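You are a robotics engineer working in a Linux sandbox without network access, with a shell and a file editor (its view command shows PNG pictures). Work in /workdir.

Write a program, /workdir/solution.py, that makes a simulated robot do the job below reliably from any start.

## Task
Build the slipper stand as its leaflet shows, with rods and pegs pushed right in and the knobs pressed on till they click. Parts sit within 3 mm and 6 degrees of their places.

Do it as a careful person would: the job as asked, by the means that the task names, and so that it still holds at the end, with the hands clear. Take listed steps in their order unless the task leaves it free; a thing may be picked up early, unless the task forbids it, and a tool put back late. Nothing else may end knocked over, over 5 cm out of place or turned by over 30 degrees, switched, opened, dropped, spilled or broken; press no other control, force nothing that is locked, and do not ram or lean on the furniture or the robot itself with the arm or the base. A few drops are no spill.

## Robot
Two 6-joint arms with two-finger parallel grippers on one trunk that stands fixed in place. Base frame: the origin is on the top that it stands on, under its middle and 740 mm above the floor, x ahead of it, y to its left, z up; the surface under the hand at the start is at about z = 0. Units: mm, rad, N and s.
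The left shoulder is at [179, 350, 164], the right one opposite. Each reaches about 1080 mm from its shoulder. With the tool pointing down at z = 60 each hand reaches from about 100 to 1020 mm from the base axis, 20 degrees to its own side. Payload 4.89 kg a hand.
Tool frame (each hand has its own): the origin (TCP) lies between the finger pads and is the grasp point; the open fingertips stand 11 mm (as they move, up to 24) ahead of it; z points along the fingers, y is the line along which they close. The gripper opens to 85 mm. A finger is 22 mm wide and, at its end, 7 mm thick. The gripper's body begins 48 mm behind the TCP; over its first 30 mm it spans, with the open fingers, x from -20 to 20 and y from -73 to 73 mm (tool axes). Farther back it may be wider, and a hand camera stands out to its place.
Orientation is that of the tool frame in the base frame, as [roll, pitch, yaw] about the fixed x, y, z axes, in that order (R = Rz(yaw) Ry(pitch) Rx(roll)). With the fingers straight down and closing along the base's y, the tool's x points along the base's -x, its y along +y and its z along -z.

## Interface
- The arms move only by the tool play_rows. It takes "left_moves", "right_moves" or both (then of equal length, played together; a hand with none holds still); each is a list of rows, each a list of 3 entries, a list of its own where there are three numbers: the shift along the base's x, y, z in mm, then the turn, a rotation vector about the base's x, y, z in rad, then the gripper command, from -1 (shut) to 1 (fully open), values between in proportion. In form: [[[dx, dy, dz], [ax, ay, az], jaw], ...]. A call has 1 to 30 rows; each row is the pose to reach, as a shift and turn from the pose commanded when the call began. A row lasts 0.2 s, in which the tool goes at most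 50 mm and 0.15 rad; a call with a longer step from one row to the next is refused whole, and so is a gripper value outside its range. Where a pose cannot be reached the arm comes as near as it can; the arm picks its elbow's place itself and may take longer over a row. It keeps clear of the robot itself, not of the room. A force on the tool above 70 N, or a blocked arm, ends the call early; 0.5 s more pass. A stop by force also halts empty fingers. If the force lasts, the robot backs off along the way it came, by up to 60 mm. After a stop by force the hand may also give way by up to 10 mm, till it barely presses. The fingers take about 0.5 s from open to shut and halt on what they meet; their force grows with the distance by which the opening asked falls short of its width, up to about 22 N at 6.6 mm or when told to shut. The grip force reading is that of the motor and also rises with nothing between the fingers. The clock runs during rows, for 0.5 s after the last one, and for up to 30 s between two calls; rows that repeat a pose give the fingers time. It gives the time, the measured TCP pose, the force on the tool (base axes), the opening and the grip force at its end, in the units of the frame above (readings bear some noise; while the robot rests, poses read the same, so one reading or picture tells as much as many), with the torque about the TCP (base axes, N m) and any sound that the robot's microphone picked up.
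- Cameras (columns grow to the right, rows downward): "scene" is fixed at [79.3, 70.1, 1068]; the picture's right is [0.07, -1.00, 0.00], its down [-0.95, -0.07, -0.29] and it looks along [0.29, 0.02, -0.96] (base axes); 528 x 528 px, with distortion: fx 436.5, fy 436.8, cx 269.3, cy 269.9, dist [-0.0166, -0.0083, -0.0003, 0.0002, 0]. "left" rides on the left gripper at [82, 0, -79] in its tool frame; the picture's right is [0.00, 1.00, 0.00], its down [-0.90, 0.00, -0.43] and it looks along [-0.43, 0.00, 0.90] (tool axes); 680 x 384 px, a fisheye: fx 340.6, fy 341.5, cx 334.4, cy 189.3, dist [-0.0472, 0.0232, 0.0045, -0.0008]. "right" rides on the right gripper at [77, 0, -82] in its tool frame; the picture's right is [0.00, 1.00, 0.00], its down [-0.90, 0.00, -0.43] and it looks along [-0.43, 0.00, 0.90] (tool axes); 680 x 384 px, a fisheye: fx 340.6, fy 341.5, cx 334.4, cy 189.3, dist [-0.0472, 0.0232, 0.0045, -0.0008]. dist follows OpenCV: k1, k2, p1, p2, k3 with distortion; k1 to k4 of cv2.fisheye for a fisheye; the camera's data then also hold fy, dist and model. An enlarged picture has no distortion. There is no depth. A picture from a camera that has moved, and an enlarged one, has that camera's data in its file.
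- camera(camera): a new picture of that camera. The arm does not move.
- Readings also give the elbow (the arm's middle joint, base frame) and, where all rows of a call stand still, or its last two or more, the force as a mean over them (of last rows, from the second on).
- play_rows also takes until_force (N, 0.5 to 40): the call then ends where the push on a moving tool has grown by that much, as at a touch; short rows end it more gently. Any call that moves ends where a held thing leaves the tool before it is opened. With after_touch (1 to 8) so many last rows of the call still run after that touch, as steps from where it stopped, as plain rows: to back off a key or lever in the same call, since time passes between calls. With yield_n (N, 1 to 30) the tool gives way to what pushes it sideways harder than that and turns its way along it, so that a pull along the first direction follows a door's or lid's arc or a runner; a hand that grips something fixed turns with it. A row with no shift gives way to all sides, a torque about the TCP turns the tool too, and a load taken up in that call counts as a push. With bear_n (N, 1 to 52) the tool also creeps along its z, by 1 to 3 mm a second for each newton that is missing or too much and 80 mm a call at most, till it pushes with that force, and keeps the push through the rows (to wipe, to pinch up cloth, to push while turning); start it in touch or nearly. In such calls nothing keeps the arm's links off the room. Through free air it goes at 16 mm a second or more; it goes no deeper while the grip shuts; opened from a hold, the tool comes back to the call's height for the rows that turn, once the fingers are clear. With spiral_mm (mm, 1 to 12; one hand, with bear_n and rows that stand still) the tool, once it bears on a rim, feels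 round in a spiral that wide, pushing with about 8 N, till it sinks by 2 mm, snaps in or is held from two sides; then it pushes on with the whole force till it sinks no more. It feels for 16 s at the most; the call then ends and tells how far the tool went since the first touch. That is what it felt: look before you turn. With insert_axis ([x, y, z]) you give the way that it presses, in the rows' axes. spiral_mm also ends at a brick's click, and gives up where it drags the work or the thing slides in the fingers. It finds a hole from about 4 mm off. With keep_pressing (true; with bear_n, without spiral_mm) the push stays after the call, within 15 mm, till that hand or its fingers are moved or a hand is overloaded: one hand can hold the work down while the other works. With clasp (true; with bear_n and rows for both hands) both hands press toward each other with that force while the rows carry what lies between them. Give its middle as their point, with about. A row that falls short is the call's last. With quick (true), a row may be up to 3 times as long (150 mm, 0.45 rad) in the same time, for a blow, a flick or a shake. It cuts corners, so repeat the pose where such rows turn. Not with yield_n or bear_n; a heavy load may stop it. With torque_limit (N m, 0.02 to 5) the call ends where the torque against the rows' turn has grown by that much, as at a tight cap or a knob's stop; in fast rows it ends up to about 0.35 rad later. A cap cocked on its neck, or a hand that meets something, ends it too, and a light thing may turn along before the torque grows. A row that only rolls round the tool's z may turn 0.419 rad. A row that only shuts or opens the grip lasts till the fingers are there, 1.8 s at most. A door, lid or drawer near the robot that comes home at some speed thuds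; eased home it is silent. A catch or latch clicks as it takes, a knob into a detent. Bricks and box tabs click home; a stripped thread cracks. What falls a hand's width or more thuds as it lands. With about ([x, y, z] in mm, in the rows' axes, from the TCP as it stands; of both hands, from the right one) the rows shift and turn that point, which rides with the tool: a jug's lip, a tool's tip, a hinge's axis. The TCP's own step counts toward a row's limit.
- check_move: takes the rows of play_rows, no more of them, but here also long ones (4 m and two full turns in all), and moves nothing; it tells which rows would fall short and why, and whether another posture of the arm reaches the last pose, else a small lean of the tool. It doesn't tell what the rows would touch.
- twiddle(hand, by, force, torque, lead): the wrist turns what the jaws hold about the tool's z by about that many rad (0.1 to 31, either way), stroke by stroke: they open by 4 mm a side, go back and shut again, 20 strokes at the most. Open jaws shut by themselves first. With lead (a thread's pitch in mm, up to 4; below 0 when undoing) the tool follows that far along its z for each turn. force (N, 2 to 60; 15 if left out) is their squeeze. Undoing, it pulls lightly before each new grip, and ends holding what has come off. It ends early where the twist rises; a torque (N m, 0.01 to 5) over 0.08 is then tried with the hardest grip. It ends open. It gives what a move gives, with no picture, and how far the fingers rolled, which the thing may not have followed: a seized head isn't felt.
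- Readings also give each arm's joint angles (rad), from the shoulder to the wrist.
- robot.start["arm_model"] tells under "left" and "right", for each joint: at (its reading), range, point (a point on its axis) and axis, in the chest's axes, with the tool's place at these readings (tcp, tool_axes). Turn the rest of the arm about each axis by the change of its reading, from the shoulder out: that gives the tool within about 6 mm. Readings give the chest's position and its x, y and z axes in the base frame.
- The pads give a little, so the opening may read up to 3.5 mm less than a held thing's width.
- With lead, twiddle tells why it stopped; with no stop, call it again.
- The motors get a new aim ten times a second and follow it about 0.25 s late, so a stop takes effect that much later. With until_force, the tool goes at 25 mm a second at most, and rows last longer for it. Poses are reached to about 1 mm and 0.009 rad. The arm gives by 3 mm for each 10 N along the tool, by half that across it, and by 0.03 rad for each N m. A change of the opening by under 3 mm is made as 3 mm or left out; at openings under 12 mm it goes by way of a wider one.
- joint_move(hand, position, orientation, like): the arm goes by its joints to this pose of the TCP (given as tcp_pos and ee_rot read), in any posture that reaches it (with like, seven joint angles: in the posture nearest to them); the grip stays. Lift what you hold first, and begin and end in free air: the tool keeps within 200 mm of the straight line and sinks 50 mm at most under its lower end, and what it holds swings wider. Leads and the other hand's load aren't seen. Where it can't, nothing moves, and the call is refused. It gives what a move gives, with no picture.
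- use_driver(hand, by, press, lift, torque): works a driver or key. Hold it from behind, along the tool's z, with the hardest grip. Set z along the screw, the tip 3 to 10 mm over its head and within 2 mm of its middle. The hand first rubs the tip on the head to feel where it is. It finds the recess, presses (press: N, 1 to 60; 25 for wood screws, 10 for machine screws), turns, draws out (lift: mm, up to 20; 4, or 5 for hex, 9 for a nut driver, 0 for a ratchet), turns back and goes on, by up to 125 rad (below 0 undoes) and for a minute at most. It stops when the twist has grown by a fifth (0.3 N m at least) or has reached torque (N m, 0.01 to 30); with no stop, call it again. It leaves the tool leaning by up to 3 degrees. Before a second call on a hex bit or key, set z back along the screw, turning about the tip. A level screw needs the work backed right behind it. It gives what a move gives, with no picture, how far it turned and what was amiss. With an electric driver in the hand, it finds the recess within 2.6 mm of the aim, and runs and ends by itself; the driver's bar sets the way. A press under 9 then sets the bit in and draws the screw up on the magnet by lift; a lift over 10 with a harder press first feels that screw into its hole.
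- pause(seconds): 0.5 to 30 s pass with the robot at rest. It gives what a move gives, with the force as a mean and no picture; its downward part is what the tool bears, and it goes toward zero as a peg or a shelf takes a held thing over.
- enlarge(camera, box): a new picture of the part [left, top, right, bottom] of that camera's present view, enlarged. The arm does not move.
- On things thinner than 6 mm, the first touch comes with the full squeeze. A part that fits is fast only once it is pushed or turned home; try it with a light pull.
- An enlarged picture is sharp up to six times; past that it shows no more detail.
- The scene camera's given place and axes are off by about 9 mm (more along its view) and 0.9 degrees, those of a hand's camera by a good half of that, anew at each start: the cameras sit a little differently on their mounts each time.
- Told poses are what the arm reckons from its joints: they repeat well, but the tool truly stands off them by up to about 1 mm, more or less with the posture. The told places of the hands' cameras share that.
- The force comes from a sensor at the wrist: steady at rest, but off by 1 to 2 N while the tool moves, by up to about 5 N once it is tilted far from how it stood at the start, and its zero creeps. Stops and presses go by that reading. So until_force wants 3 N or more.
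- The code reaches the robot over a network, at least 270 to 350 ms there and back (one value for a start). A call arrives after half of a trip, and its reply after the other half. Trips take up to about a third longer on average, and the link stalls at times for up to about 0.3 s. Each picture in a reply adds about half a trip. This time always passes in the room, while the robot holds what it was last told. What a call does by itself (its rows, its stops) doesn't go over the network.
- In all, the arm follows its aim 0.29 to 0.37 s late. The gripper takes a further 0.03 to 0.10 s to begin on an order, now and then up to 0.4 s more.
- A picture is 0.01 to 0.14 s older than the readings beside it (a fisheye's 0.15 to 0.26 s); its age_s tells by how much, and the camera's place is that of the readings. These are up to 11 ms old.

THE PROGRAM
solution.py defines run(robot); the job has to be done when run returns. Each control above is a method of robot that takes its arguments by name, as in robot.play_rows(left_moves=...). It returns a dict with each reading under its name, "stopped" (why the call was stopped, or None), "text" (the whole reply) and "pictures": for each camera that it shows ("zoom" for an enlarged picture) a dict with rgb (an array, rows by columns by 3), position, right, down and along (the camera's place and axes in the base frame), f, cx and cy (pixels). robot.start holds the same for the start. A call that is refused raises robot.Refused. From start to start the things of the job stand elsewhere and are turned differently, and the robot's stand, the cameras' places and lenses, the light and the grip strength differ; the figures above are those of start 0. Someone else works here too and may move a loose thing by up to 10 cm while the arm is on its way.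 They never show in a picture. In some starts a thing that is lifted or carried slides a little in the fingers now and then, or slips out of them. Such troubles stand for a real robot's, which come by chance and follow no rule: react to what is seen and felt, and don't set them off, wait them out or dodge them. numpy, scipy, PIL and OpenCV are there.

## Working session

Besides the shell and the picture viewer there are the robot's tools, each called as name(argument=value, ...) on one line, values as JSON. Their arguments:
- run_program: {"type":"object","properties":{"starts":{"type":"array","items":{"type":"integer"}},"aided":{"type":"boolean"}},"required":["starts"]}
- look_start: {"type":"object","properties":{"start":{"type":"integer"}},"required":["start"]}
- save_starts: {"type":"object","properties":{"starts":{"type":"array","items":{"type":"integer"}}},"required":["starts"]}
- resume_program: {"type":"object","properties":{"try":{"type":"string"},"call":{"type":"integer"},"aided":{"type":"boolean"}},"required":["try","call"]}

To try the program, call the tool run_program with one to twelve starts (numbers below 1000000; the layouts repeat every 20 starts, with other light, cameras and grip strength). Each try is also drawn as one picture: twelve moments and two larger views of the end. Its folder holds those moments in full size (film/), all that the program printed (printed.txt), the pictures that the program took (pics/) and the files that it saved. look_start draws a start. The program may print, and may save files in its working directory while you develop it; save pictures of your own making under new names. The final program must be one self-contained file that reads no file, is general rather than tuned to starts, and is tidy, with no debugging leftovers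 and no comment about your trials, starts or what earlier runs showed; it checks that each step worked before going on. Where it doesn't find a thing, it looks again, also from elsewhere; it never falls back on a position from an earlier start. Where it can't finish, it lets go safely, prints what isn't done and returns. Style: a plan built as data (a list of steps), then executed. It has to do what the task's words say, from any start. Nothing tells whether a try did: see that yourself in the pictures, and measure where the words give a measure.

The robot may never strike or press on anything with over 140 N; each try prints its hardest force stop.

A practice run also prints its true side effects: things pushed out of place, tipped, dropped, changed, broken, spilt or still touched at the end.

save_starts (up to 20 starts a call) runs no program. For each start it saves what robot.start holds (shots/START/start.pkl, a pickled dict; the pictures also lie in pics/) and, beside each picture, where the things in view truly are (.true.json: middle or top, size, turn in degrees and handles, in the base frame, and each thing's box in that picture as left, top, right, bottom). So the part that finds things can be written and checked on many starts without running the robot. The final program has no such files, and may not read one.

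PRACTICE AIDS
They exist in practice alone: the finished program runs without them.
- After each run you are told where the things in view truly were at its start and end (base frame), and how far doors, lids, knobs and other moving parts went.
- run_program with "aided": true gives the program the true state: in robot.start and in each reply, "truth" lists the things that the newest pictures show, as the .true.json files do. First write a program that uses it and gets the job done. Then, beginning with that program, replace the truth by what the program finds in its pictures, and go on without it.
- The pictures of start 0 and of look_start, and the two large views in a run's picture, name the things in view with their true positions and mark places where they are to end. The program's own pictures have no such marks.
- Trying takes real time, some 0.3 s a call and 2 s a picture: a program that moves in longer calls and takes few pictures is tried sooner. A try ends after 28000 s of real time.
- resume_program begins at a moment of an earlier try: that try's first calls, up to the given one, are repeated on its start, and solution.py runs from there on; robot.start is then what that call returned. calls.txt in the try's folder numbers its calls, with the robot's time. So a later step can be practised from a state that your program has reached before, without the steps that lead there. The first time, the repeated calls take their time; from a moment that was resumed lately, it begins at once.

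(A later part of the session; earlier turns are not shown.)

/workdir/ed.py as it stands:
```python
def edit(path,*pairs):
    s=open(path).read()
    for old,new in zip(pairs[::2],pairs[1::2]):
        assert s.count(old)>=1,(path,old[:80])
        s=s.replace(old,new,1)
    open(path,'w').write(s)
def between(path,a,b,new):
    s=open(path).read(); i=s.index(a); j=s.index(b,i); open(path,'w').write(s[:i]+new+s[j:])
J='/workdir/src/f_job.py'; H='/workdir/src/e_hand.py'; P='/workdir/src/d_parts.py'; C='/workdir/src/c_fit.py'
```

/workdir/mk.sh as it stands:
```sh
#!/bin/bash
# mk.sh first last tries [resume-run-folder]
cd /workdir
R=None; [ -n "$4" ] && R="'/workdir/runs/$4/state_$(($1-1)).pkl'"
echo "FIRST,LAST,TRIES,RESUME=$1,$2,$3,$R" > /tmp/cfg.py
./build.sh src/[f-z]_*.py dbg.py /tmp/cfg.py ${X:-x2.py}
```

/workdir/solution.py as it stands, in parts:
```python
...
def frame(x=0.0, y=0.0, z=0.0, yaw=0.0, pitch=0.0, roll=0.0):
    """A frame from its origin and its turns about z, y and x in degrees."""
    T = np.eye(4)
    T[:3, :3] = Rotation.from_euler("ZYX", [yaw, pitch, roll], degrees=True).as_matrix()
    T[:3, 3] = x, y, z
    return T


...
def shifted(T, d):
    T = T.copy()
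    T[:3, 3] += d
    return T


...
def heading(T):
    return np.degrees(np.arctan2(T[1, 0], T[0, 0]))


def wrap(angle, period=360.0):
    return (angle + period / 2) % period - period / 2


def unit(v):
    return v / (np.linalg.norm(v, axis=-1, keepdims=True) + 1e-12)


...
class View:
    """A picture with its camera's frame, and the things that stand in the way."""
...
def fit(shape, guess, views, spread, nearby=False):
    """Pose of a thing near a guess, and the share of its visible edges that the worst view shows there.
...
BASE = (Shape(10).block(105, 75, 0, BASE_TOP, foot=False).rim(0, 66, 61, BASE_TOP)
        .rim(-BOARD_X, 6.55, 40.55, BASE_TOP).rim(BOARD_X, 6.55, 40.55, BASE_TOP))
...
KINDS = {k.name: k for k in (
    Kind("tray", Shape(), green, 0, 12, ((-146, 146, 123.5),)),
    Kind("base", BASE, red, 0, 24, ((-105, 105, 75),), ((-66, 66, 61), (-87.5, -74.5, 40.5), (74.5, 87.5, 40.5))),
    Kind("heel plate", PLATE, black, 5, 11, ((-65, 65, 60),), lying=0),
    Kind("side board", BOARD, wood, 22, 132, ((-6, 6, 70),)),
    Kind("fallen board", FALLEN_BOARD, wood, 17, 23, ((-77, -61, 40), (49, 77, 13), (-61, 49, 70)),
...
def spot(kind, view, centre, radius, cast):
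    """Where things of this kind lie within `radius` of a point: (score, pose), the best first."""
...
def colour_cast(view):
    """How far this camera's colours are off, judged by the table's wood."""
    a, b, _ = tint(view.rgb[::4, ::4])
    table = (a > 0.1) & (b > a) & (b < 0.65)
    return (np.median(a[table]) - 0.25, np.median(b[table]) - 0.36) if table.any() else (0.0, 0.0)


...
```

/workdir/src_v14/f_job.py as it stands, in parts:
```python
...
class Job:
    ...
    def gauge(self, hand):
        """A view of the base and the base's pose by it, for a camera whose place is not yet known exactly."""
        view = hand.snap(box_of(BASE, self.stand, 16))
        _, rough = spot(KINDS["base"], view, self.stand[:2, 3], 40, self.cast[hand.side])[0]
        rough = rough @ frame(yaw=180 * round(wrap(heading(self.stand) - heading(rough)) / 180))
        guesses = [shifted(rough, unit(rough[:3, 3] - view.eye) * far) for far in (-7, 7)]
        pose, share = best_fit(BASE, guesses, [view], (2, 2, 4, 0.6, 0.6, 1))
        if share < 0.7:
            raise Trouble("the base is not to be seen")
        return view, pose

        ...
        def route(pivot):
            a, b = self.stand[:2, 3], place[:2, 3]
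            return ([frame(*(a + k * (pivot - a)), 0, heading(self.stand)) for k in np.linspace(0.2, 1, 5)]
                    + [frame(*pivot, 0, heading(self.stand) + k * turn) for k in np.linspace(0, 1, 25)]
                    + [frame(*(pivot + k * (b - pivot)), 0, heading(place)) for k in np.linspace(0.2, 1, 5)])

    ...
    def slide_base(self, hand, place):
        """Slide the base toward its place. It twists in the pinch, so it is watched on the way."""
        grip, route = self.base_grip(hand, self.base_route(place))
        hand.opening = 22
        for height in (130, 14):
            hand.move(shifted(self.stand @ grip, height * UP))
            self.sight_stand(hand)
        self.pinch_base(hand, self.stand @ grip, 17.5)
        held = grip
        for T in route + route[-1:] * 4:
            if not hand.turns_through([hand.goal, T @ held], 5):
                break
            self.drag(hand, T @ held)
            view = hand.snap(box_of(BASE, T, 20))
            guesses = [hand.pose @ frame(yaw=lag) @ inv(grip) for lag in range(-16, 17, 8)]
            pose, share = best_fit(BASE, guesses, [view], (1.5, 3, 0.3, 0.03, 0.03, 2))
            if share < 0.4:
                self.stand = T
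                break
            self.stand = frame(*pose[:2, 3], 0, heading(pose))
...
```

run_program(starts=[369,356,370,371,372,373,375,377,378,380,389,396])

```text
start 369: the program ran to its end; ended at 1023 s after 602 calls; force stops 0; side effects: none; picture: runs/091_start369/film.png
truly, at the start (base frame, mm): slipper stand base middle [225.0, 122.0, 12.0], turned -42.0 degrees; heel plate middle [342.0, 364.0, 20.0], turned -91.0 degrees; cross rail middle [314.0, -206.0, 20.0], turned -91.0 degrees; slipper sign middle [384.0, -147.0, 22.0], turned -91.0 degrees; side board middle [339.0, 536.0, 86.0], turned -91.0 degrees; brass rod middle [203.0, -207.0, 22.0], turned -1.0 degrees; locking peg middle [217.0, 345.0, 22.0], turned 180.0 degrees; side board middle [339.0, 476.0, 86.0], turned -91.0 degrees; brass rod middle [248.0, -208.0, 22.0], turned -1.0 degrees; locking peg middle [383.0, -287.0, 22.0], turned -172.0 degrees; rod knob middle [220.0, 508.0, 22.0], turned 0.0 degrees; rod knob middle [219.0, 438.0, 22.0], turned 0.0 degrees; slipper stand leaflet middle [521.0, 107.0, 133.0], turned -91.0 degrees; board tray middle [303.0, 424.0, 11.0], turned -91.0 degrees; rod tray middle [296.0, -206.0, 10.0], turned -91.0 degrees
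truly, at the end (base frame, mm): slipper stand base middle [309.0, 112.0, 12.0], turned -92.0 degrees; heel plate middle [308.0, 113.0, 33.0], turned -92.0 degrees; cross rail middle [310.0, 112.0, 141.0], turned -92.0 degrees; slipper sign middle [310.0, 112.0, 155.0], turned -92.0 degrees; side board middle [311.0, 193.0, 88.0], turned -91.0 degrees; brass rod middle [363.0, 108.0, 115.0], turned 178.0 degrees; locking peg middle [311.0, 202.0, 152.0], turned -2.0 degrees; side board middle [307.0, 31.0, 88.0], turned -92.0 degrees; brass rod middle [256.0, 112.0, 115.0], turned 178.0 degrees; locking peg middle [307.0, 22.0, 152.0], turned 179.0 degrees; rod knob middle [259.0, 214.0, 115.0], turned 178.0 degrees; rod knob middle [367.0, 211.0, 115.0], turned 178.0 degrees; board tray middle [303.0, 424.0, 11.0], turned -91.0 degrees; rod tray middle [296.0, -206.0, 10.0], turned -91.0 degrees; slipper stand leaflet middle [521.0, 107.0, 133.0], turned -91.0 degrees
The slipper stand is built.

start 356: the program ran to its end; ended at 1019 s after 596 calls; force stops 0; side effects: none; picture: runs/091_start356/film.png
truly, at the start (base frame, mm): slipper stand base middle [221.0, 122.0, 12.0], turned 84.0 degrees; heel plate middle [361.0, 371.0, 20.0], turned -88.0 degrees; cross rail middle [363.0, -199.0, 20.0], turned -88.0 degrees; slipper sign middle [431.0, -136.0, 22.0], turned -88.0 degrees; side board middle [349.0, 543.0, 86.0], turned -88.0 degrees; brass rod middle [253.0, -206.0, 22.0], turned 2.0 degrees; locking peg middle [237.0, 346.0, 22.0], turned -177.0 degrees; side board middle [352.0, 483.0, 86.0], turned -88.0 degrees; brass rod middle [298.0, -204.0, 22.0], turned 2.0 degrees; locking peg middle [436.0, -276.0, 22.0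], turned -169.0 degrees; rod knob middle [231.0, 509.0, 22.0], turned 3.0 degrees; rod knob middle [234.0, 439.0, 22.0], turned 3.0 degrees; board tray middle [319.0, 430.0, 11.0], turned -88.0 degrees; rod tray middle [345.0, -200.0, 10.0], turned -88.0 degrees; slipper stand leaflet middle [554.0, 124.0, 133.0], turned -88.0 degrees
truly, at the end (base frame, mm): slipper stand base middle [342.0, 118.0, 12.0], turned -87.0 degrees; heel plate middle [342.0, 118.0, 33.0], turned -87.0 degrees; cross rail middle [343.0, 117.0, 141.0], turned -87.0 degrees; slipper sign middle [342.0, 116.0, 155.0], turned -88.0 degrees; side board middle [339.0, 198.0, 88.0], turned -87.0 degrees; brass rod middle [289.0, 112.0, 115.0], turned 2.0 degrees; locking peg middle [339.0, 207.0, 152.0], turned 2.0 degrees; side board middle [346.0, 36.0, 88.0], turned -87.0 degrees; brass rod middle [397.0, 117.0, 115.0], turned 2.0 degrees; locking peg middle [347.0, 27.0, 152.0], turned -177.0 degrees; rod knob middle [284.0, 215.0, 115.0], turned -178.0 degrees; rod knob middle [393.0, 219.0, 115.0], turned -178.0 degrees; board tray middle [319.0, 430.0, 11.0], turned -88.0 degrees; rod tray middle [345.0, -200.0, 10.0], turned -88.0 degrees; slipper stand leaflet middle [554.0, 124.0, 133.0], turned -88.0 degrees
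The slipper stand is built.

start 370: the program ran to its end; ended at 957 s after 556 calls; force stops 0; side effects: none; picture: runs/091_start370/film.png
truly, at the start (base frame, mm): slipper stand base middle [364.0, 156.0, 12.0], turned -84.0 degrees; heel plate middle [409.0, 391.0, 20.0], turned -90.0 degrees; cross rail middle [389.0, -179.0, 20.0], turned -90.0 degrees; slipper sign middle [458.0, -119.0, 22.0], turned -90.0 degrees; side board middle [404.0, 563.0, 86.0], turned -90.0 degrees; brass rod middle [278.0, -181.0, 22.0], turned 0.0 degrees; locking peg middle [284.0, 371.0, 22.0], turned -179.0 degrees; side board middle [404.0, 503.0, 86.0], turned -90.0 degrees; brass rod middle [323.0, -181.0, 22.0], turned 0.0 degrees; locking peg middle [459.0, -259.0, 22.0], turned -172.0 degrees; rod knob middle [285.0, 534.0, 22.0], turned 0.0 degrees; rod knob middle [285.0, 464.0, 22.0], turned 1.0 degrees; board tray middle [369.0, 451.0, 11.0], turned -90.0 degrees; rod tray middle [370.0, -179.0, 10.0], turned -90.0 degrees; slipper stand leaflet middle [592.0, 137.0, 133.0], turned -90.0 degrees
truly, at the end (base frame, mm): slipper stand base middle [381.0, 135.0, 12.0], turned -88.0 degrees; heel plate middle [380.0, 134.0, 33.0], turned -88.0 degrees; cross rail middle [380.0, 135.0, 141.0], turned -88.0 degrees; slipper sign middle [380.0, 135.0, 155.0], turned -88.0 degrees; side board middle [378.0, 215.0, 88.0], turned -88.0 degrees; brass rod middle [327.0, 130.0, 115.0], turned 2.0 degrees; locking peg middle [378.0, 225.0, 152.0], turned 1.0 degrees; side board middle [384.0, 54.0, 88.0], turned -88.0 degrees; brass rod middle [435.0, 135.0, 115.0], turned 2.0 degrees; locking peg middle [384.0, 45.0, 152.0], turned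 2.0 degrees; rod knob middle [324.0, 233.0, 115.0], turned 2.0 degrees; rod knob middle [431.0, 237.0, 115.0], turned -178.0 degrees; board tray middle [370.0, 451.0, 11.0], turned -90.0 degrees; rod tray middle [371.0, -179.0, 10.0], turned -90.0 degrees; slipper stand leaflet middle [592.0, 137.0, 133.0], turned -90.0 degrees
The slipper stand is built.

start 371: the program ran to its end; ended at 979 s after 554 calls; force stops 0; side effects: none; picture: runs/091_start371/film.png
truly, at the start (base frame, mm): slipper stand base middle [233.0, 54.0, 12.0], turned -134.0 degrees; heel plate middle [423.0, 324.0, 20.0], turned -90.0 degrees; cross rail middle [398.0, -246.0, 20.0], turned -90.0 degrees; slipper sign middle [469.0, -187.0, 22.0], turned -90.0 degrees; side board middle [419.0, 496.0, 86.0], turned -90.0 degrees; brass rod middle [288.0, -248.0, 22.0], turned 0.0 degrees; locking peg middle [298.0, 304.0, 22.0], turned -180.0 degrees; side board middle [419.0, 436.0, 86.0], turned -90.0 degrees; brass rod middle [333.0, -248.0, 22.0], turned 0.0 degrees; locking peg middle [468.0, -327.0, 22.0], turned -172.0 degrees; rod knob middle [300.0, 467.0, 22.0], turned 0.0 degrees; rod knob middle [300.0, 397.0, 22.0], turned 0.0 degrees; slipper stand leaflet middle [604.0, 68.0, 133.0], turned -90.0 degrees; rod tray middle [380.0, -246.0, 10.0], turned -90.0 degrees; board tray middle [383.0, 384.0, 11.0], turned -90.0 degrees
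truly, at the end (base frame, mm): slipper stand base middle [395.0, 70.0, 12.0], turned -88.0 degrees; heel plate middle [395.0, 71.0, 33.0], turned -88.0 degrees; cross rail middle [394.0, 70.0, 141.0], turned -88.0 degrees; slipper sign middle [395.0, 70.0, 155.0], turned -88.0 degrees; side board middle [392.0, 152.0, 88.0], turned -88.0 degrees; brass rod middle [449.0, 70.0, 115.0], turned 2.0 degrees; locking peg middle [392.0, 160.0, 152.0], turned -178.0 degrees; side board middle [397.0, -10.0, 88.0], turned -88.0 degrees; brass rod middle [341.0, 67.0, 115.0], turned 2.0 degrees; locking peg middle [397.0, -20.0, 152.0], turned -178.0 degrees; rod knob middle [338.0, 169.0, 115.0], turned -178.0 degrees; rod knob middle [446.0, 172.0, 115.0], turned -178.0 degrees; board tray middle [383.0, 384.0, 11.0], turned -90.0 degrees; rod tray middle [380.0, -246.0, 10.0], turned -90.0 degrees
The slipper stand is built.

start 372: the program ran to its end; ended at 986 s after 578 calls; force stops 1, the hardest at 70 N; side effects: none; picture: runs/091_start372/film.png
truly, at the start (base frame, mm): slipper stand base middle [242.0, -7.0, 12.0], turned -43.0 degrees; heel plate middle [409.0, 260.0, 20.0], turned -86.0 degrees; cross rail middle [427.0, -310.0, 20.0], turned -86.0 degrees; slipper sign middle [493.0, -246.0, 22.0], turned -86.0 degrees; side board middle [392.0, 431.0, 86.0], turned -86.0 degrees; brass rod middle [317.0, -321.0, 22.0], turned 4.0 degrees; locking peg middle [286.0, 231.0, 22.0], turned -175.0 degrees; side board middle [396.0, 371.0, 86.0], turned -86.0 degrees; brass rod middle [362.0, -317.0, 22.0], turned 4.0 degrees; locking peg middle [503.0, -385.0, 22.0], turned -168.0 degrees; rod knob middle [276.0, 393.0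, 22.0], turned 4.0 degrees; rod knob middle [280.0, 323.0, 22.0], turned 4.0 degrees; slipper stand leaflet middle [609.0, 18.0, 133.0], turned -86.0 degrees; rod tray middle [409.0, -312.0, 10.0], turned -86.0 degrees; board tray middle [365.0, 317.0, 11.0], turned -86.0 degrees
truly, at the end (base frame, mm): slipper stand base middle [389.0, -2.0, 12.0], turned -85.0 degrees; heel plate middle [390.0, -1.0, 33.0], turned -85.0 degrees; cross rail middle [389.0, -2.0, 141.0], turned -85.0 degrees; slipper sign middle [389.0, -3.0, 155.0], turned -85.0 degrees; side board middle [382.0, 78.0, 88.0], turned -85.0 degrees; brass rod middle [334.0, -10.0, 115.0], turned 5.0 degrees; locking peg middle [381.0, 87.0, 152.0], turned -175.0 degrees; side board middle [396.0, -83.0, 88.0], turned -85.0 degrees; brass rod middle [442.0, 0.0, 115.0], turned 5.0 degrees; locking peg middle [396.0, -92.0, 152.0], turned 5.0 degrees; rod knob middle [325.0, 93.0, 115.0], turned -175.0 degrees; rod knob middle [433.0, 103.0, 115.0], turned -175.0 degrees; board tray middle [364.0, 318.0, 11.0], turned -86.0 degrees; rod tray middle [409.0, -312.0, 10.0], turned -86.0 degrees
The slipper stand is built.

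start 373: the program ran to its end; ended at 918 s after 558 calls; force stops 0; side effects: none; picture: runs/091_start373/film.png
truly, at the start (base frame, mm): slipper stand base middle [296.0, 48.0, 12.0], turned -94.0 degrees; heel plate middle [365.0, 274.0, 20.0], turned -90.0 degrees; cross rail middle [344.0, -296.0, 20.0], turned -90.0 degrees; slipper sign middle [414.0, -236.0, 22.0], turned -90.0 degrees; side board middle [360.0, 446.0, 86.0], turned -90.0 degrees; brass rod middle [234.0, -299.0, 22.0], turned 0.0 degrees; locking peg middle [240.0, 254.0, 22.0], turned -179.0 degrees; side board middle [360.0, 386.0, 86.0], turned -90.0 degrees; brass rod middle [279.0, -299.0, 22.0], turned 0.0 degrees; locking peg middle [415.0, -376.0, 22.0], turned -172.0 degrees; rod knob middle [241.0, 416.0, 22.0], turned 0.0 degrees; rod knob middle [241.0, 346.0, 22.0], turned 1.0 degrees; slipper stand leaflet middle [548.0, 19.0, 133.0], turned -90.0 degrees; rod tray middle [326.0, -296.0, 10.0], turned -90.0 degrees
truly, at the end (base frame, mm): slipper stand base middle [336.0, 22.0, 12.0], turned -89.0 degrees; heel plate middle [337.0, 22.0, 33.0], turned -89.0 degrees; cross rail middle [336.0, 22.0, 141.0], turned -89.0 degrees; slipper sign middle [337.0, 22.0, 155.0], turned -89.0 degrees; side board middle [336.0, 104.0, 88.0], turned -89.0 degrees; brass rod middle [391.0, 21.0, 115.0], turned -179.0 degrees; locking peg middle [336.0, 112.0, 152.0], turned 1.0 degrees; side board middle [337.0, -58.0, 88.0], turned -89.0 degrees; brass rod middle [283.0, 20.0, 115.0], turned 1.0 degrees; locking peg middle [338.0, -68.0, 152.0], turned 1.0 degrees; rod knob middle [282.0, 123.0, 115.0], turned -180.0 degrees; rod knob middle [390.0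, 123.0, 115.0], turned -180.0 degrees; board tray middle [325.0, 334.0, 11.0], turned -90.0 degrees; rod tray middle [326.0, -296.0, 10.0], turned -90.0 degrees; slipper stand leaflet middle [548.0, 19.0, 133.0], turned -90.0 degrees
The slipper stand is built.

start 375: the program ran to its end; ended at 983 s after 580 calls; force stops 0; side effects: none; picture: runs/091_start375/film.png
truly, at the start (base frame, mm): slipper stand base middle [257.0, 113.0, 12.0], turned -99.0 degrees; heel plate middle [392.0, 375.0, 20.0], turned -92.0 degrees; cross rail middle [353.0, -194.0, 20.0], turned -92.0 degrees; slipper sign middle [425.0, -136.0, 22.0], turned -92.0 degrees; side board middle [392.0, 547.0, 86.0], turned -92.0 degrees; brass rod middle [243.0, -194.0, 22.0], turned -2.0 degrees; locking peg middle [266.0, 358.0, 22.0], turned 179.0 degrees; side board middle [390.0, 487.0, 86.0], turned -92.0 degrees; brass rod middle [288.0, -195.0, 22.0], turned -2.0 degrees; locking peg middle [421.0, -276.0, 22.0], turned -173.0 degrees; rod knob middle [272.0, 521.0, 22.0], turned -1.0 degrees; rod knob middle [270.0, 451.0, 22.0], turned -1.0 degrees; slipper stand leaflet middle [566.0, 115.0, 133.0], turned -92.0 degrees; rod tray middle [335.0, -194.0, 10.0], turned -92.0 degrees; board tray middle [353.0, 436.0, 11.0], turned -92.0 degrees
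truly, at the end (base frame, mm): slipper stand base middle [352.0, 122.0, 12.0], turned -90.0 degrees; heel plate middle [351.0, 121.0, 33.0], turned -90.0 degrees; cross rail middle [352.0, 121.0, 141.0], turned -90.0 degrees; slipper sign middle [352.0, 121.0, 155.0], turned -90.0 degrees; side board middle [352.0, 203.0, 88.0], turned -90.0 degrees; brass rod middle [405.0, 119.0, 115.0], turned 0.0 degrees; locking peg middle [351.0, 211.0, 152.0], turned 0.0 degrees; side board middle [351.0, 40.0, 88.0], turned -91.0 degrees; brass rod middle [298.0, 120.0, 115.0], turned 0.0 degrees; locking peg middle [351.0, 31.0, 152.0], turned 180.0 degrees; rod knob middle [298.0, 222.0, 115.0], turned 180.0 degrees; rod knob middle [405.0, 221.0, 115.0], turned 180.0 degrees; board tray middle [353.0, 436.0, 11.0], turned -92.0 degrees; rod tray middle [335.0, -194.0, 10.0], turned -92.0 degrees; slipper stand leaflet middle [566.0, 115.0, 133.0], turned -92.0 degrees
The slipper stand is built.

start 377: the program ran to its end; ended at 987 s after 557 calls; force stops 0; side effects: none; picture: runs/091_start377/film.png
truly, at the start (base frame, mm): slipper stand base middle [272.0, -2.0, 12.0], turned 12.0 degrees; heel plate middle [409.0, 257.0, 20.0], turned -86.0 degrees; cross rail middle [427.0, -313.0, 20.0], turned -86.0 degrees; slipper sign middle [493.0, -248.0, 22.0], turned -86.0 degrees; side board middle [391.0, 428.0, 86.0], turned -86.0 degrees; brass rod middle [317.0, -323.0, 22.0], turned 4.0 degrees; locking peg middle [285.0, 228.0, 22.0], turned -175.0 degrees; side board middle [396.0, 369.0, 86.0], turned -86.0 degrees; brass rod middle [362.0, -320.0, 22.0], turned 4.0 degrees; locking peg middle [503.0, -388.0, 22.0], turned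 -168.0 degrees; rod knob middle [275.0, 391.0, 22.0], turned 4.0 degrees; rod knob middle [280.0, 321.0, 22.0], turned 4.0 degrees; slipper stand leaflet middle [608.0, 16.0, 133.0], turned -86.0 degrees; rod tray middle [409.0, -314.0, 10.0], turned -86.0 degrees; board tray middle [364.0, 314.0, 11.0], turned -86.0 degrees
truly, at the end (base frame, mm): slipper stand base middle [395.0, -2.0, 12.0], turned -85.0 degrees; heel plate middle [396.0, -3.0, 33.0], turned -85.0 degrees; cross rail middle [395.0, -3.0, 141.0], turned -85.0 degrees; slipper sign middle [395.0, -2.0, 155.0], turned -85.0 degrees; side board middle [389.0, 78.0, 88.0], turned -85.0 degrees; brass rod middle [341.0, -9.0, 115.0], turned 4.0 degrees; locking peg middle [389.0, 87.0, 152.0], turned -175.0 degrees; side board middle [402.0, -83.0, 88.0], turned -85.0 degrees; brass rod middle [449.0, -1.0, 115.0], turned 5.0 degrees; locking peg middle [403.0, -92.0, 152.0], turned 5.0 degrees; rod knob middle [333.0, 93.0, 115.0], turned -176.0 degrees; rod knob middle [441.0, 102.0, 115.0], turned -175.0 degrees; board tray middle [365.0, 314.0, 11.0], turned -86.0 degrees; rod tray middle [409.0, -314.0, 10.0], turned -86.0 degrees
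The slipper stand is built.

start 378: the program ran to its end; ended at 1120 s after 625 calls; force stops 0; side effects: none; picture: runs/091_start378/film.png
truly, at the start (base frame, mm): slipper stand base middle [305.0, 118.0, 12.0], turned -118.0 degrees; heel plate middle [438.0, 373.0, 20.0], turned -89.0 degrees; cross rail middle [432.0, -155.0, 20.0], turned -85.0 degrees; slipper sign middle [496.0, -136.0, 22.0], turned -89.0 degrees; side board middle [429.0, 545.0, 86.0], turned -89.0 degrees; brass rod middle [317.0, -202.0, 22.0], turned 1.0 degrees; locking peg middle [313.0, 351.0, 22.0], turned -178.0 degrees; side board middle [430.0, 485.0, 86.0], turned -89.0 degrees; brass rod middle [362.0, -201.0, 22.0], turned 1.0 degrees; locking peg middle [499.0, -276.0, 22.0], turned -171.0 degrees; rod knob middle [311.0, 513.0, 22.0], turned 1.0 degrees; rod knob middle [312.0, 443.0, 22.0], turned 2.0 degrees; rod tray middle [409.0, -198.0, 10.0], turned -89.0 degrees; board tray middle [396.0, 432.0, 11.0], turned -89.0 degrees; slipper stand leaflet middle [625.0, 122.0, 133.0], turned -89.0 degrees
truly, at the end (base frame, mm): slipper stand base middle [417.0, 112.0, 12.0], turned -89.0 degrees; heel plate middle [417.0, 113.0, 33.0], turned -89.0 degrees; cross rail middle [418.0, 112.0, 141.0], turned -89.0 degrees; slipper sign middle [418.0, 112.0, 155.0], turned -89.0 degrees; side board middle [417.0, 193.0, 88.0], turned -89.0 degrees; brass rod middle [363.0, 108.0, 115.0], turned 0.0 degrees; locking peg middle [417.0, 202.0, 152.0], turned -178.0 degrees; side board middle [418.0, 31.0, 88.0], turned -89.0 degrees; brass rod middle [471.0, 110.0, 115.0], turned 1.0 degrees; locking peg middle [419.0, 22.0, 152.0],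 turned -179.0 degrees; rod knob middle [363.0, 211.0, 115.0], turned 1.0 degrees; rod knob middle [470.0, 213.0, 115.0], turned 1.0 degrees; board tray middle [396.0, 433.0, 11.0], turned -89.0 degrees; rod tray middle [410.0, -198.0, 10.0], turned -89.0 degrees
base, label to the front: the base is not to be seen
base, label to the front: the base is not to be seen
base, label to the front: the base is not to be seen
base, label to the front: the base is not to be seen
base, label to the front: the base is not to be seen
The slipper stand is built.

start 380: the program ran to its end; ended at 934 s after 556 calls; force stops 0; side effects: none; picture: runs/091_start380/film.png
truly, at the start (base frame, mm): slipper stand base middle [355.0, 124.0, 12.0], turned -25.0 degrees; heel plate middle [436.0, 367.0, 20.0], turned -93.0 degrees; cross rail middle [388.0, -201.0, 20.0], turned -93.0 degrees; slipper sign middle [460.0, -145.0, 22.0], turned -93.0 degrees; side board middle [439.0, 539.0, 86.0], turned -93.0 degrees; brass rod middle [277.0, -199.0, 22.0], turned -3.0 degrees; locking peg middle [310.0, 353.0, 22.0], turned 178.0 degrees; side board middle [436.0, 479.0, 86.0], turned -93.0 degrees; brass rod middle [322.0, -201.0, 22.0], turned -3.0 degrees; locking peg middle [454.0, -285.0, 22.0], turned -174.0 degrees; rod knob middle [319.0, 515.0, 22.0], turned -2.0 degrees; rod knob middle [316.0, 445.0, 22.0], turned -2.0 degrees; board tray middle [399.0, 429.0, 11.0], turned -93.0 degrees; rod tray middle [369.0, -201.0, 10.0], turned -93.0 degrees; slipper stand leaflet middle [606.0, 104.0, 133.0], turned -93.0 degrees
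truly, at the end (base frame, mm): slipper stand base middle [398.0, 116.0, 12.0], turned -94.0 degrees; heel plate middle [397.0, 116.0, 33.0], turned -94.0 degrees; cross rail middle [398.0, 115.0, 141.0], turned -94.0 degrees; slipper sign middle [398.0, 114.0, 155.0], turned -94.0 degrees; side board middle [403.0, 196.0, 88.0], turned -94.0 degrees; brass rod middle [451.0, 109.0, 115.0], turned -3.0 degrees; locking peg middle [403.0, 205.0, 152.0], turned 176.0 degrees; side board middle [393.0, 35.0, 88.0], turned -94.0 degrees; brass rod middle [344.0, 117.0, 115.0], turned -4.0 degrees; locking peg middle [392.0, 25.0, 152.0], turned 176.0 degrees; rod knob middle [351.0, 220.0, 115.0], turned -4.0 degrees; rod knob middle [457.0, 212.0, 115.0], turned -3.0 degrees; board tray middle [399.0, 429.0, 11.0], turned -93.0 degrees; rod tray middle [370.0, -201.0, 10.0], turned -93.0 degrees
The slipper stand is built.

start 389: the program ran to its end; ended at 1006 s after 586 calls; force stops 0; side effects: none; picture: runs/091_start389/film.png
truly, at the start (base frame, mm): slipper stand base middle [225.0, 122.0, 12.0], turned -42.0 degrees; heel plate middle [342.0, 364.0, 20.0], turned -91.0 degrees; cross rail middle [314.0, -206.0, 20.0], turned -91.0 degrees; slipper sign middle [384.0, -147.0, 22.0], turned -91.0 degrees; side board middle [339.0, 536.0, 86.0], turned -91.0 degrees; brass rod middle [203.0, -207.0, 22.0], turned -1.0 degrees; locking peg middle [217.0, 345.0, 22.0], turned 180.0 degrees; side board middle [339.0, 476.0, 86.0], turned -91.0 degrees; brass rod middle [248.0, -208.0, 22.0], turned -1.0 degrees; locking peg middle [383.0, -287.0, 22.0], turned -172.0 degrees; rod knob middle [220.0, 508.0, 22.0], turned 0.0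 degrees; rod knob middle [219.0, 438.0, 22.0], turned 0.0 degrees; slipper stand leaflet middle [521.0, 107.0, 133.0], turned -91.0 degrees; board tray middle [303.0, 424.0, 11.0], turned -91.0 degrees; rod tray middle [296.0, -206.0, 10.0], turned -91.0 degrees
truly, at the end (base frame, mm): slipper stand base middle [317.0, 107.0, 12.0], turned -92.0 degrees; heel plate middle [317.0, 108.0, 33.0], turned -92.0 degrees; cross rail middle [318.0, 107.0, 141.0], turned -92.0 degrees; slipper sign middle [318.0, 108.0, 155.0], turned -92.0 degrees; side board middle [320.0, 188.0, 88.0], turned -92.0 degrees; brass rod middle [371.0, 103.0, 115.0], turned 178.0 degrees; locking peg middle [322.0, 197.0, 152.0], turned -2.0 degrees; side board middle [314.0, 27.0, 88.0], turned -92.0 degrees; brass rod middle [263.0, 107.0, 115.0], turned 178.0 degrees; locking peg middle [314.0, 17.0, 152.0], turned -3.0 degrees; rod knob middle [268.0, 210.0, 115.0], turned 178.0 degrees; rod knob middle [374.0, 205.0, 115.0], turned 178.0 degrees; board tray middle [303.0, 424.0, 11.0], turned -91.0 degrees; rod tray middle [296.0, -206.0, 10.0], turned -91.0 degrees; slipper stand leaflet middle [521.0, 107.0, 133.0], turned -91.0 degrees
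The slipper stand is built.

start 396: the program ran to its end; ended at 1010 s after 586 calls; force stops 0; side effects: none; picture: runs/091_start396/film.png
truly, at the start (base frame, mm): slipper stand base middle [221.0, 122.0, 12.0], turned 84.0 degrees; heel plate middle [361.0, 371.0, 20.0], turned -88.0 degrees; cross rail middle [363.0, -199.0, 20.0], turned -88.0 degrees; slipper sign middle [431.0, -136.0, 22.0], turned -88.0 degrees; side board middle [349.0, 543.0, 86.0], turned -88.0 degrees; brass rod middle [253.0, -206.0, 22.0], turned 2.0 degrees; locking peg middle [237.0, 346.0, 22.0], turned -177.0 degrees; side board middle [352.0, 483.0, 86.0], turned -88.0 degrees; brass rod middle [298.0, -204.0, 22.0], turned 2.0 degrees; locking peg middle [436.0, -276.0, 22.0], turned -169.0 degrees; rod knob middle [231.0, 509.0, 22.0], turned 3.0 degrees; rod knob middle [234.0, 439.0, 22.0], turned 3.0 degrees; slipper stand leaflet middle [554.0, 124.0, 133.0], turned -88.0 degrees; rod tray middle [345.0, -200.0, 10.0], turned -88.0 degrees; board tray middle [319.0, 430.0, 11.0], turned -88.0 degrees
truly, at the end (base frame, mm): slipper stand base middle [346.0, 117.0, 12.0], turned -88.0 degrees; heel plate middle [346.0, 116.0, 33.0], turned -88.0 degrees; cross rail middle [347.0, 116.0, 141.0], turned -88.0 degrees; slipper sign middle [347.0, 115.0, 155.0], turned -88.0 degrees; side board middle [343.0, 197.0, 88.0], turned -88.0 degrees; brass rod middle [293.0, 112.0, 115.0], turned 2.0 degrees; locking peg middle [343.0, 206.0, 152.0], turned 2.0 degrees; side board middle [349.0, 35.0, 88.0], turned -88.0 degrees; brass rod middle [400.0, 116.0, 115.0], turned 2.0 degrees; locking peg middle [350.0, 26.0, 152.0], turned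 -178.0 degrees; rod knob middle [289.0, 214.0, 115.0], turned -178.0 degrees; rod knob middle [395.0, 218.0, 115.0], turned -178.0 degrees; board tray middle [319.0, 430.0, 11.0], turned -88.0 degrees; rod tray middle [345.0, -200.0, 10.0], turned -88.0 degrees; slipper stand leaflet middle [554.0, 124.0, 133.0], turned -88.0 degrees
The slipper stand is built.
```

```bash
cd /workdir; head -62 runs/091_start378/calls.txt | awk '{printf "%s:%s ",$1,$4}'; echo; ls runs/091_start378/pics | grep zoom.png | head -40 | tr '\n' ' '; python - <<'E'
from PIL import Image
import glob
fs=sorted(glob.glob('runs/091_start378/pics/*_zoom.png'))[2:10]
W=Image.new('RGB',(1400,620))
for i,f in enumerate(fs):
    im=Image.open(f); im.thumbnail((350,310)); W.paste(im,((i%4)*350,(i//4)*310))
W.save('/tmp/m.png')
E
grep -n -i "force\|stop" runs/091_start372/calls.txt | head
```

```text
1:play_rows 2:play_rows 3:play_rows 4:enlarge 5:play_rows 6:play_rows 7:enlarge 8:play_rows 9:play_rows 10:play_rows 11:enlarge 12:check_move 13:play_rows 14:enlarge 15:play_rows 16:enlarge 17:play_rows 18:enlarge 19:play_rows 20:enlarge 21:play_rows 22:enlarge 23:pause 24:pause 25:play_rows 26:play_rows 27:enlarge 28:check_move 29:play_rows 30:enlarge 31:play_rows 32:enlarge 33:play_rows 34:enlarge 35:play_rows 36:enlarge 37:play_rows 38:enlarge 39:pause 40:pause 41:play_rows 42:play_rows 43:enlarge 44:check_move 45:play_rows 46:enlarge 47:play_rows 48:enlarge 49:play_rows 50:enlarge 51:play_rows 52:enlarge 53:play_rows 54:enlarge 55:pause 56:pause 57:play_rows 58:play_rows 59:enlarge 60:check_move 61:play_rows 62:enlarge 
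005_zoom.png 009_zoom.png 014_zoom.png 018_zoom.png 021_zoom.png 023_zoom.png 026_zoom.png 028_zoom.png 035_zoom.png 039_zoom.png 042_zoom.png 044_zoom.png 047_zoom.png 049_zoom.png 056_zoom.png 060_zoom.png 063_zoom.png 065_zoom.png 068_zoom.png 070_zoom.png 077_zoom.png 080_zoom.png 083_zoom.png 086_zoom.png 088_zoom.png 091_zoom.png 097_zoom.png 101_zoom.png 103_zoom.png 105_zoom.png 108_zoom.png 110_zoom.png 116_zoom.png 119_zoom.png 122_zoom.png 124_zoom.png 126_zoom.png 129_zoom.png 131_zoom.png 134_zoom.png 
```

View /tmp/m.png

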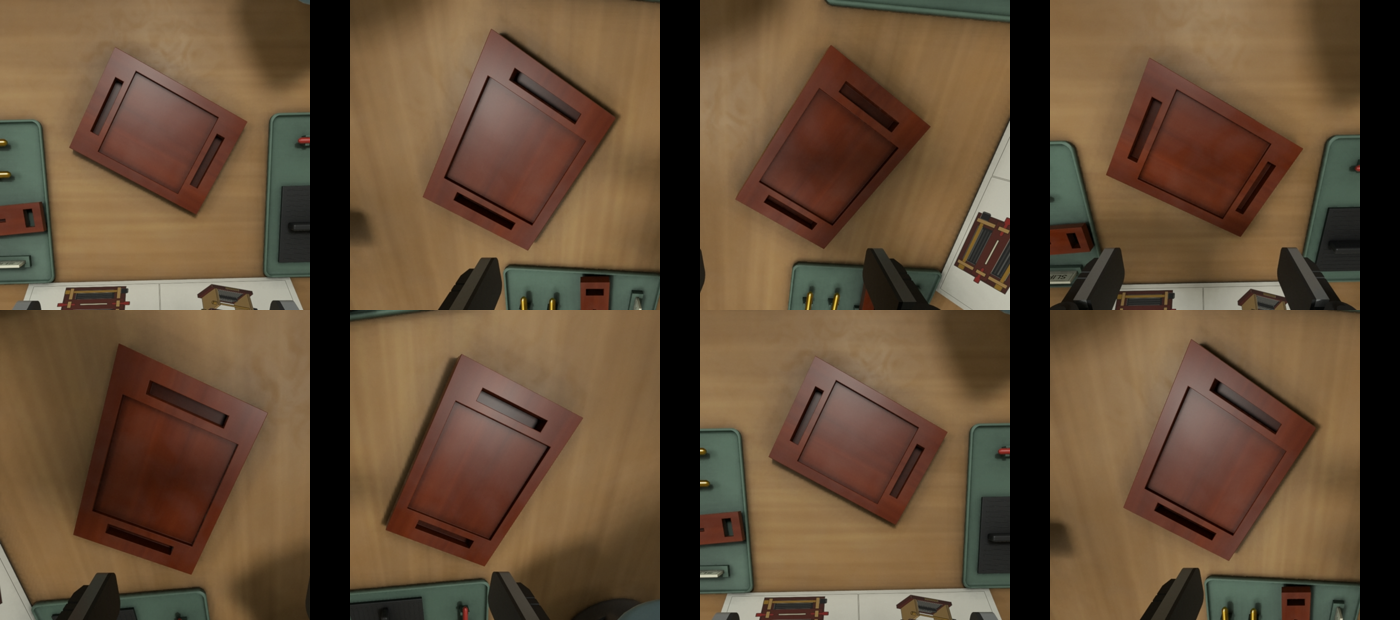

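```bash
cd /workdir && cat > t19.py <<'E'
import json,sys,numpy as np
from PIL import Image
from solution import *
def load(f):
    j=json.load(open(f+'.json')); j['rgb']=np.array(Image.open(f+'.png').convert('RGB')); return View(j)
d='runs/091_start378/pics/'
cast=colour_cast(load(d+'009_zoom'))
print(cast)
for n in (18,21,23,26,28,49,70,91,110,131):
    v=load(d+f'{n:03d}_zoom'); st=frame(305,118,0,-118)
    sc,rough=spot(KINDS['base'],v,st[:2,3],40,cast)[0]
    rough=rough@frame(yaw=180*round(wrap(heading(st)-heading(rough))/180))
    out=[]
    for far in (-7,7,0,-15,15):
        p,s=fit(BASE,shifted(rough,unit(rough[:3,3]-v.eye)*far),[v],(2,2,4,.6,.6,1)); out.append((far,round(s,2),np.round(p[:3,3],1).tolist()))
    print(n,round(sc,2),np.round(rough[:2,3]),round(heading(rough),1),out)
E
python t19.py
```

```text
(np.float32(-0.033545494), np.float32(-0.011693358))
18 0.71 [311. 116.] -118.9 [(-7, 0.92, [305.0, 110.9, -15.8]), (7, 0.93, [305.0, 110.9, -16.0]), (0, 0.92, [305.0, 110.9, -15.9]), (-15, 0.26, [321.6, 121.6, 11.1]), (15, 0.94, [305.0, 110.9, -16.0])]
21 0.66 [303. 122.] -118.9 [(-7, 0.26, [296.8, 126.0, 5.3]), (7, 0.93, [304.6, 110.7, -17.1]), (0, 0.34, [300.6, 120.6, -1.8]), (-15, 0.23, [296.5, 126.1, 5.9]), (15, 0.93, [304.6, 110.7, -17.1])]
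23 0.68 [309. 122.] -118.9 [(-7, 1.0, [312.4, 116.7, -16.5]), (7, 1.0, [312.4, 116.7, -16.5]), (0, 1.0, [312.4, 116.7, -16.5]), (-15, 0.41, [302.5, 126.8, 10.3]), (15, 1.0, [312.4, 116.7, -16.6])]
26 0.66 [305. 120.] -117.1 [(-7, 0.99, [307.5, 124.7, -16.3]), (7, 0.99, [307.5, 124.7, -16.4]), (0, 0.99, [307.5, 124.7, -16.3]), (-15, 0.36, [305.6, 108.6, 9.7]), (15, 0.99, [307.5, 124.7, -16.4])]
28 0.65 [321. 124.] -117.1 [(-7, 0.5, [317.4, 122.3, -1.2]), (7, 0.51, [317.3, 122.5, -1.6]), (0, 0.49, [317.4, 122.4, -1.3]), (-15, 0.43, [324.1, 120.5, 10.2]), (15, 0.95, [307.6, 124.8, -17.1])]
49 0.65 [321. 124.] -117.1 [(-7, 0.51, [317.4, 122.3, -1.5]), (7, 0.53, [317.2, 122.5, -2.0]), (0, 0.52, [317.3, 122.3, -1.6]), (-15, 0.43, [324.2, 120.4, 10.1]), (15, 0.89, [307.6, 124.7, -17.4])]
70 0.65 [321. 124.] -117.1 [(-7, 0.48, [317.5, 122.4, -1.3]), (7, 0.49, [317.4, 122.5, -1.5]), (0, 0.48, [317.5, 122.4, -1.4]), (-15, 0.42, [324.3, 120.5, 10.2]), (15, 0.95, [307.6, 124.8, -17.2])]
91 0.65 [321. 124.] -117.1 [(-7, 0.51, [317.5, 122.4, -1.4]), (7, 0.39, [316.3, 123.0, -4.2]), (0, 0.52, [317.5, 122.5, -1.6]), (-15, 0.44, [324.3, 120.5, 10.0]), (15, 0.95, [307.7, 124.9, -17.4])]
110 0.65 [321. 124.] -117.1 [(-7, 0.49, [317.5, 122.2, -1.2]), (7, 0.49, [317.3, 122.4, -1.9]), (0, 0.5, [317.5, 122.2, -1.3]), (-15, 0.44, [324.3, 120.3, 10.3]), (15, 0.93, [307.6, 124.7, -17.2])]
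131 0.69 [307. 124.] -117.1 [(-7, 0.43, [305.1, 122.0, -0.6]), (7, 0.38, [306.0, 120.8, -2.5]), (0, 0.38, [305.9, 120.9, -2.3]), (-15, 0.33, [298.8, 128.0, 6.8]), (15, 1.0, [314.4, 111.9, -14.7])]
```

```bash
cd /workdir && python - <<'E'
from ed import *
edit(J,"for far in (-7, 7)]","for far in range(-27, 28, 9)]")
E
grep -n "for far in" src/f_job.py | awk '{print length($0), $0}'; ./mk.sh 0 14 3
```

```text
104 170:        guesses = [shifted(rough, unit(rough[:3, 3] - view.eye) * far) for far in range(-27, 28, 9)]
```

run_program(starts=[372,378])

```text
start 372: the program ran to its end; ended at 983 s after 581 calls; force stops 1, the hardest at 70 N; side effects: none; picture: runs/092_start372/film.png
truly, at the start (base frame, mm): slipper stand base middle [242.0, -7.0, 12.0], turned -43.0 degrees; heel plate middle [409.0, 260.0, 20.0], turned -86.0 degrees; cross rail middle [427.0, -310.0, 20.0], turned -86.0 degrees; slipper sign middle [493.0, -246.0, 22.0], turned -86.0 degrees; side board middle [392.0, 431.0, 86.0], turned -86.0 degrees; brass rod middle [317.0, -321.0, 22.0], turned 4.0 degrees; locking peg middle [286.0, 231.0, 22.0], turned -175.0 degrees; side board middle [396.0, 371.0, 86.0], turned -86.0 degrees; brass rod middle [362.0, -317.0, 22.0], turned 4.0 degrees; locking peg middle [503.0, -385.0, 22.0], turned -168.0 degrees; rod knob middle [276.0, 393.0, 22.0], turned 4.0 degrees; rod knob middle [280.0, 323.0, 22.0], turned 4.0 degrees; slipper stand leaflet middle [609.0, 18.0, 133.0], turned -86.0 degrees; rod tray middle [409.0, -312.0, 10.0], turned -86.0 degrees; board tray middle [365.0, 317.0, 11.0], turned -86.0 degrees
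truly, at the end (base frame, mm): slipper stand base middle [392.0, -1.0, 12.0], turned -87.0 degrees; heel plate middle [393.0, -1.0, 33.0], turned -87.0 degrees; cross rail middle [392.0, -2.0, 141.0], turned -87.0 degrees; slipper sign middle [392.0, -2.0, 155.0], turned -87.0 degrees; side board middle [388.0, 79.0, 88.0], turned -87.0 degrees; brass rod middle [338.0, -6.0, 115.0], turned 3.0 degrees; locking peg middle [388.0, 88.0, 152.0], turned -177.0 degrees; side board middle [396.0, -82.0, 88.0], turned -87.0 degrees; brass rod middle [446.0, -1.0, 115.0], turned 3.0 degrees; locking peg middle [397.0, -92.0, 152.0], turned 3.0 degrees; rod knob middle [332.0, 96.0, 115.0], turned -177.0 degrees; rod knob middle [441.0, 102.0, 115.0], turned -177.0 degrees; board tray middle [365.0, 317.0, 11.0], turned -86.0 degrees; rod tray middle [409.0, -312.0, 10.0], turned -86.0 degrees
                                                                                                                                                                                                                                                                                                                                                                                                                                                                                                                                                                                                                                                                                                                                                                                                                                                                                                                                                                                                                                                                                                                                                                                                                                                                                                                                                                                                                                                                                                                                                        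                                                                                                                                                                                                                                                                                                                                                                                                                                                                                                                                                                                                                                                                                                                                                                                                                                                                                                                                                                                                                                        
[]

start 378: the program ran to its end; ended at 942 s after 552 calls; force stops 0; side effects: none; picture: runs/092_start378/film.png
truly, at the start (base frame, mm): slipper stand base middle [305.0, 118.0, 12.0], turned -118.0 degrees; heel plate middle [438.0, 373.0, 20.0], turned -89.0 degrees; cross rail middle [432.0, -155.0, 20.0], turned -85.0 degrees; slipper sign middle [496.0, -136.0, 22.0], turned -89.0 degrees; side board middle [429.0, 545.0, 86.0], turned -89.0 degrees; brass rod middle [317.0, -202.0, 22.0], turned 1.0 degrees; locking peg middle [313.0, 351.0, 22.0], turned -178.0 degrees; side board middle [430.0, 485.0, 86.0], turned -89.0 degrees; brass rod middle [362.0, -201.0, 22.0], turned 1.0 degrees; locking peg middle [499.0, -276.0, 22.0], turned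 -171.0 degrees; rod knob middle [311.0, 513.0, 22.0], turned 1.0 degrees; rod knob middle [312.0, 443.0, 22.0], turned 2.0 degrees; rod tray middle [409.0, -198.0, 10.0], turned -89.0 degrees; board tray middle [396.0, 432.0, 11.0], turned -89.0 degrees; slipper stand leaflet middle [625.0, 122.0, 133.0], turned -89.0 degrees
truly, at the end (base frame, mm): slipper stand base middle [415.0, 112.0, 12.0], turned -89.0 degrees; heel plate middle [415.0, 113.0, 33.0], turned -89.0 degrees; cross rail middle [415.0, 112.0, 141.0], turned -90.0 degrees; slipper sign middle [415.0, 111.0, 155.0], turned -90.0 degrees; side board middle [413.0, 193.0, 88.0], turned -89.0 degrees; brass rod middle [360.0, 108.0, 115.0], turned 1.0 degrees; locking peg middle [413.0, 202.0, 152.0], turned -179.0 degrees; side board middle [415.0, 31.0, 88.0], turned -89.0 degrees; brass rod middle [468.0, 110.0, 115.0], turned 1.0 degrees; locking peg middle [415.0, 22.0, 152.0], turned -179.0 degrees; rod knob middle [358.0, 211.0, 115.0], turned 1.0 degrees; rod knob middle [466.0, 212.0, 115.0], turned 1.0 degrees; board tray middle [396.0, 433.0, 11.0], turned -89.0 degrees; rod tray middle [410.0, -198.0, 10.0], turned -89.0 degrees
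                                                                                                                                                                                                                                                                                                                                                                                                                                                                                                                                                                                                                                                                                                                                                                                                                                                                                                                                                                                                                                                                                                                                                                                                                                                                                                                                                                                                                                                                                                                                                                                                                                                                                                                                                                                                                                                                                                                                                                                                                                                                                                                                                                                                                                                                                                                                                                                                                                                                                                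                                                                                                
[]
```

```bash
cd /workdir && grep -nE "^===|stops so far" runs/092_start372/printed.txt | awk '/stops so far/{c++; if(c>1) exit} {print}' | cut -c1-260 | tail -3; n=$(grep -n "stops so far" runs/092_start372/printed.txt | head -1 | cut -d: -f1); [ -n "$n" ] && sed -n "$((n-8)),$((n+2))p" runs/092_start372/printed.txt | cut -c1-200; grep -E "^cal|^base, label" runs/092_start378/printed.txt | cut -c1-200
```

```text
1:=== step 0 base, label to the front
95:   #46 r n2 {'until_force': 25} [380.2, -98.8, 40.7] F [-0.1, 0.1, 0.0] M [0.07, -0.17, 0.75] w 18.5 stops so far: 1, the hardest at 70 N / stopped in row 2 (right hand): the force on the tool passed its limit at 70 N (the readings are from after the stop);
slid (347.8 -6.6 0.0|y-69.4 p0.0 r0.0) for (351.1 -4.4 0.0|y-71.3 p0.0 r0.0) held (96.1 2.8 41.0|y-96.3 p-0.3 r179.7)
   #44 r n3 {'until_force': 25} [360.4, -99.8, 41.1] F [-1.4, -1.9, -0.5] M [0.3, -0.24, 0.97] w 19.2 
   fit053 BASE (337.1 -5.1 -0.7|y-85.1 p0.2 r-0.5) 0.65
   fit054 BASE (351.1 -4.1 -0.6|y-85.5 p0.2 r-0.5) 0.97
   fit055 BASE (351.1 -4.1 -0.6|y-85.5 p0.2 r-0.5) 0.96
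   fit056 BASE (374.2 -5.9 -1.1|y-93.6 p0.2 r-0.5) 0.31
   fit057 BASE (391.9 -9.7 -1.3|y-111.3 p-0.0 r-0.6) 0.20
slid (351.1 -4.1 0.0|y-85.5 p0.0 r0.0) for (351.1 -4.4 0.0|y-85.5 p0.0 r0.0) held (96.4 2.8 41.0|y-96.3 p-0.3 r179.7)
   #46 r n2 {'until_force': 25} [380.2, -98.8, 40.7] F [-0.1, 0.1, 0.0] M [0.07, -0.17, 0.75] w 18.5 stops so far: 1, the hardest at 70 N / stopped in row 2 (right hand): the force on the tool passed 
settle False [ 0.01 -0.12 -0.3 ]
   #48 r n1 {'until_force': 25} [381.2, -98.5, 40.5] F [-3.9, -0.3, -0.6] M [-0.03, 0.22, 0.82] w 18.5 stops so far: 1, the hardest at 70 N
cal right [ -1.18   0.2  -18.41] [-0.13  0.41  0.09 -0.08  0.07] [ 305.21  117.58 -117.82] 0.1219206801986307
cal left [ 1.3  -4.47 -2.79] [-0.01  0.41 -0.58 -0.13  0.06] [415.61 113.48 -89.13] 0.15625538669361033
```

```bash
cd /workdir && cp -r src src_v15 && python - <<'E'
from ed import *
edit(J,'''        for T in route + route[-1:] * 4:
''','''        for T in route + route[-1:] * 4:
            held[2, 3] = grip[2, 3] + 1.5    # so that the hand does not press the base down
''','''        held = grip
''','''        held = grip.copy()
''')
E
./mk.sh 0 0 3; for d in runs/08[89]_start* runs/090_start* runs/092_start*; do grep -E " r n.*force': 25" $d/printed.txt; done | awk '{n++} /stopped in row/{s++} END{print "baseline drags",n,"caught",s}'
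```

```text
baseline drags 223 caught 6
```

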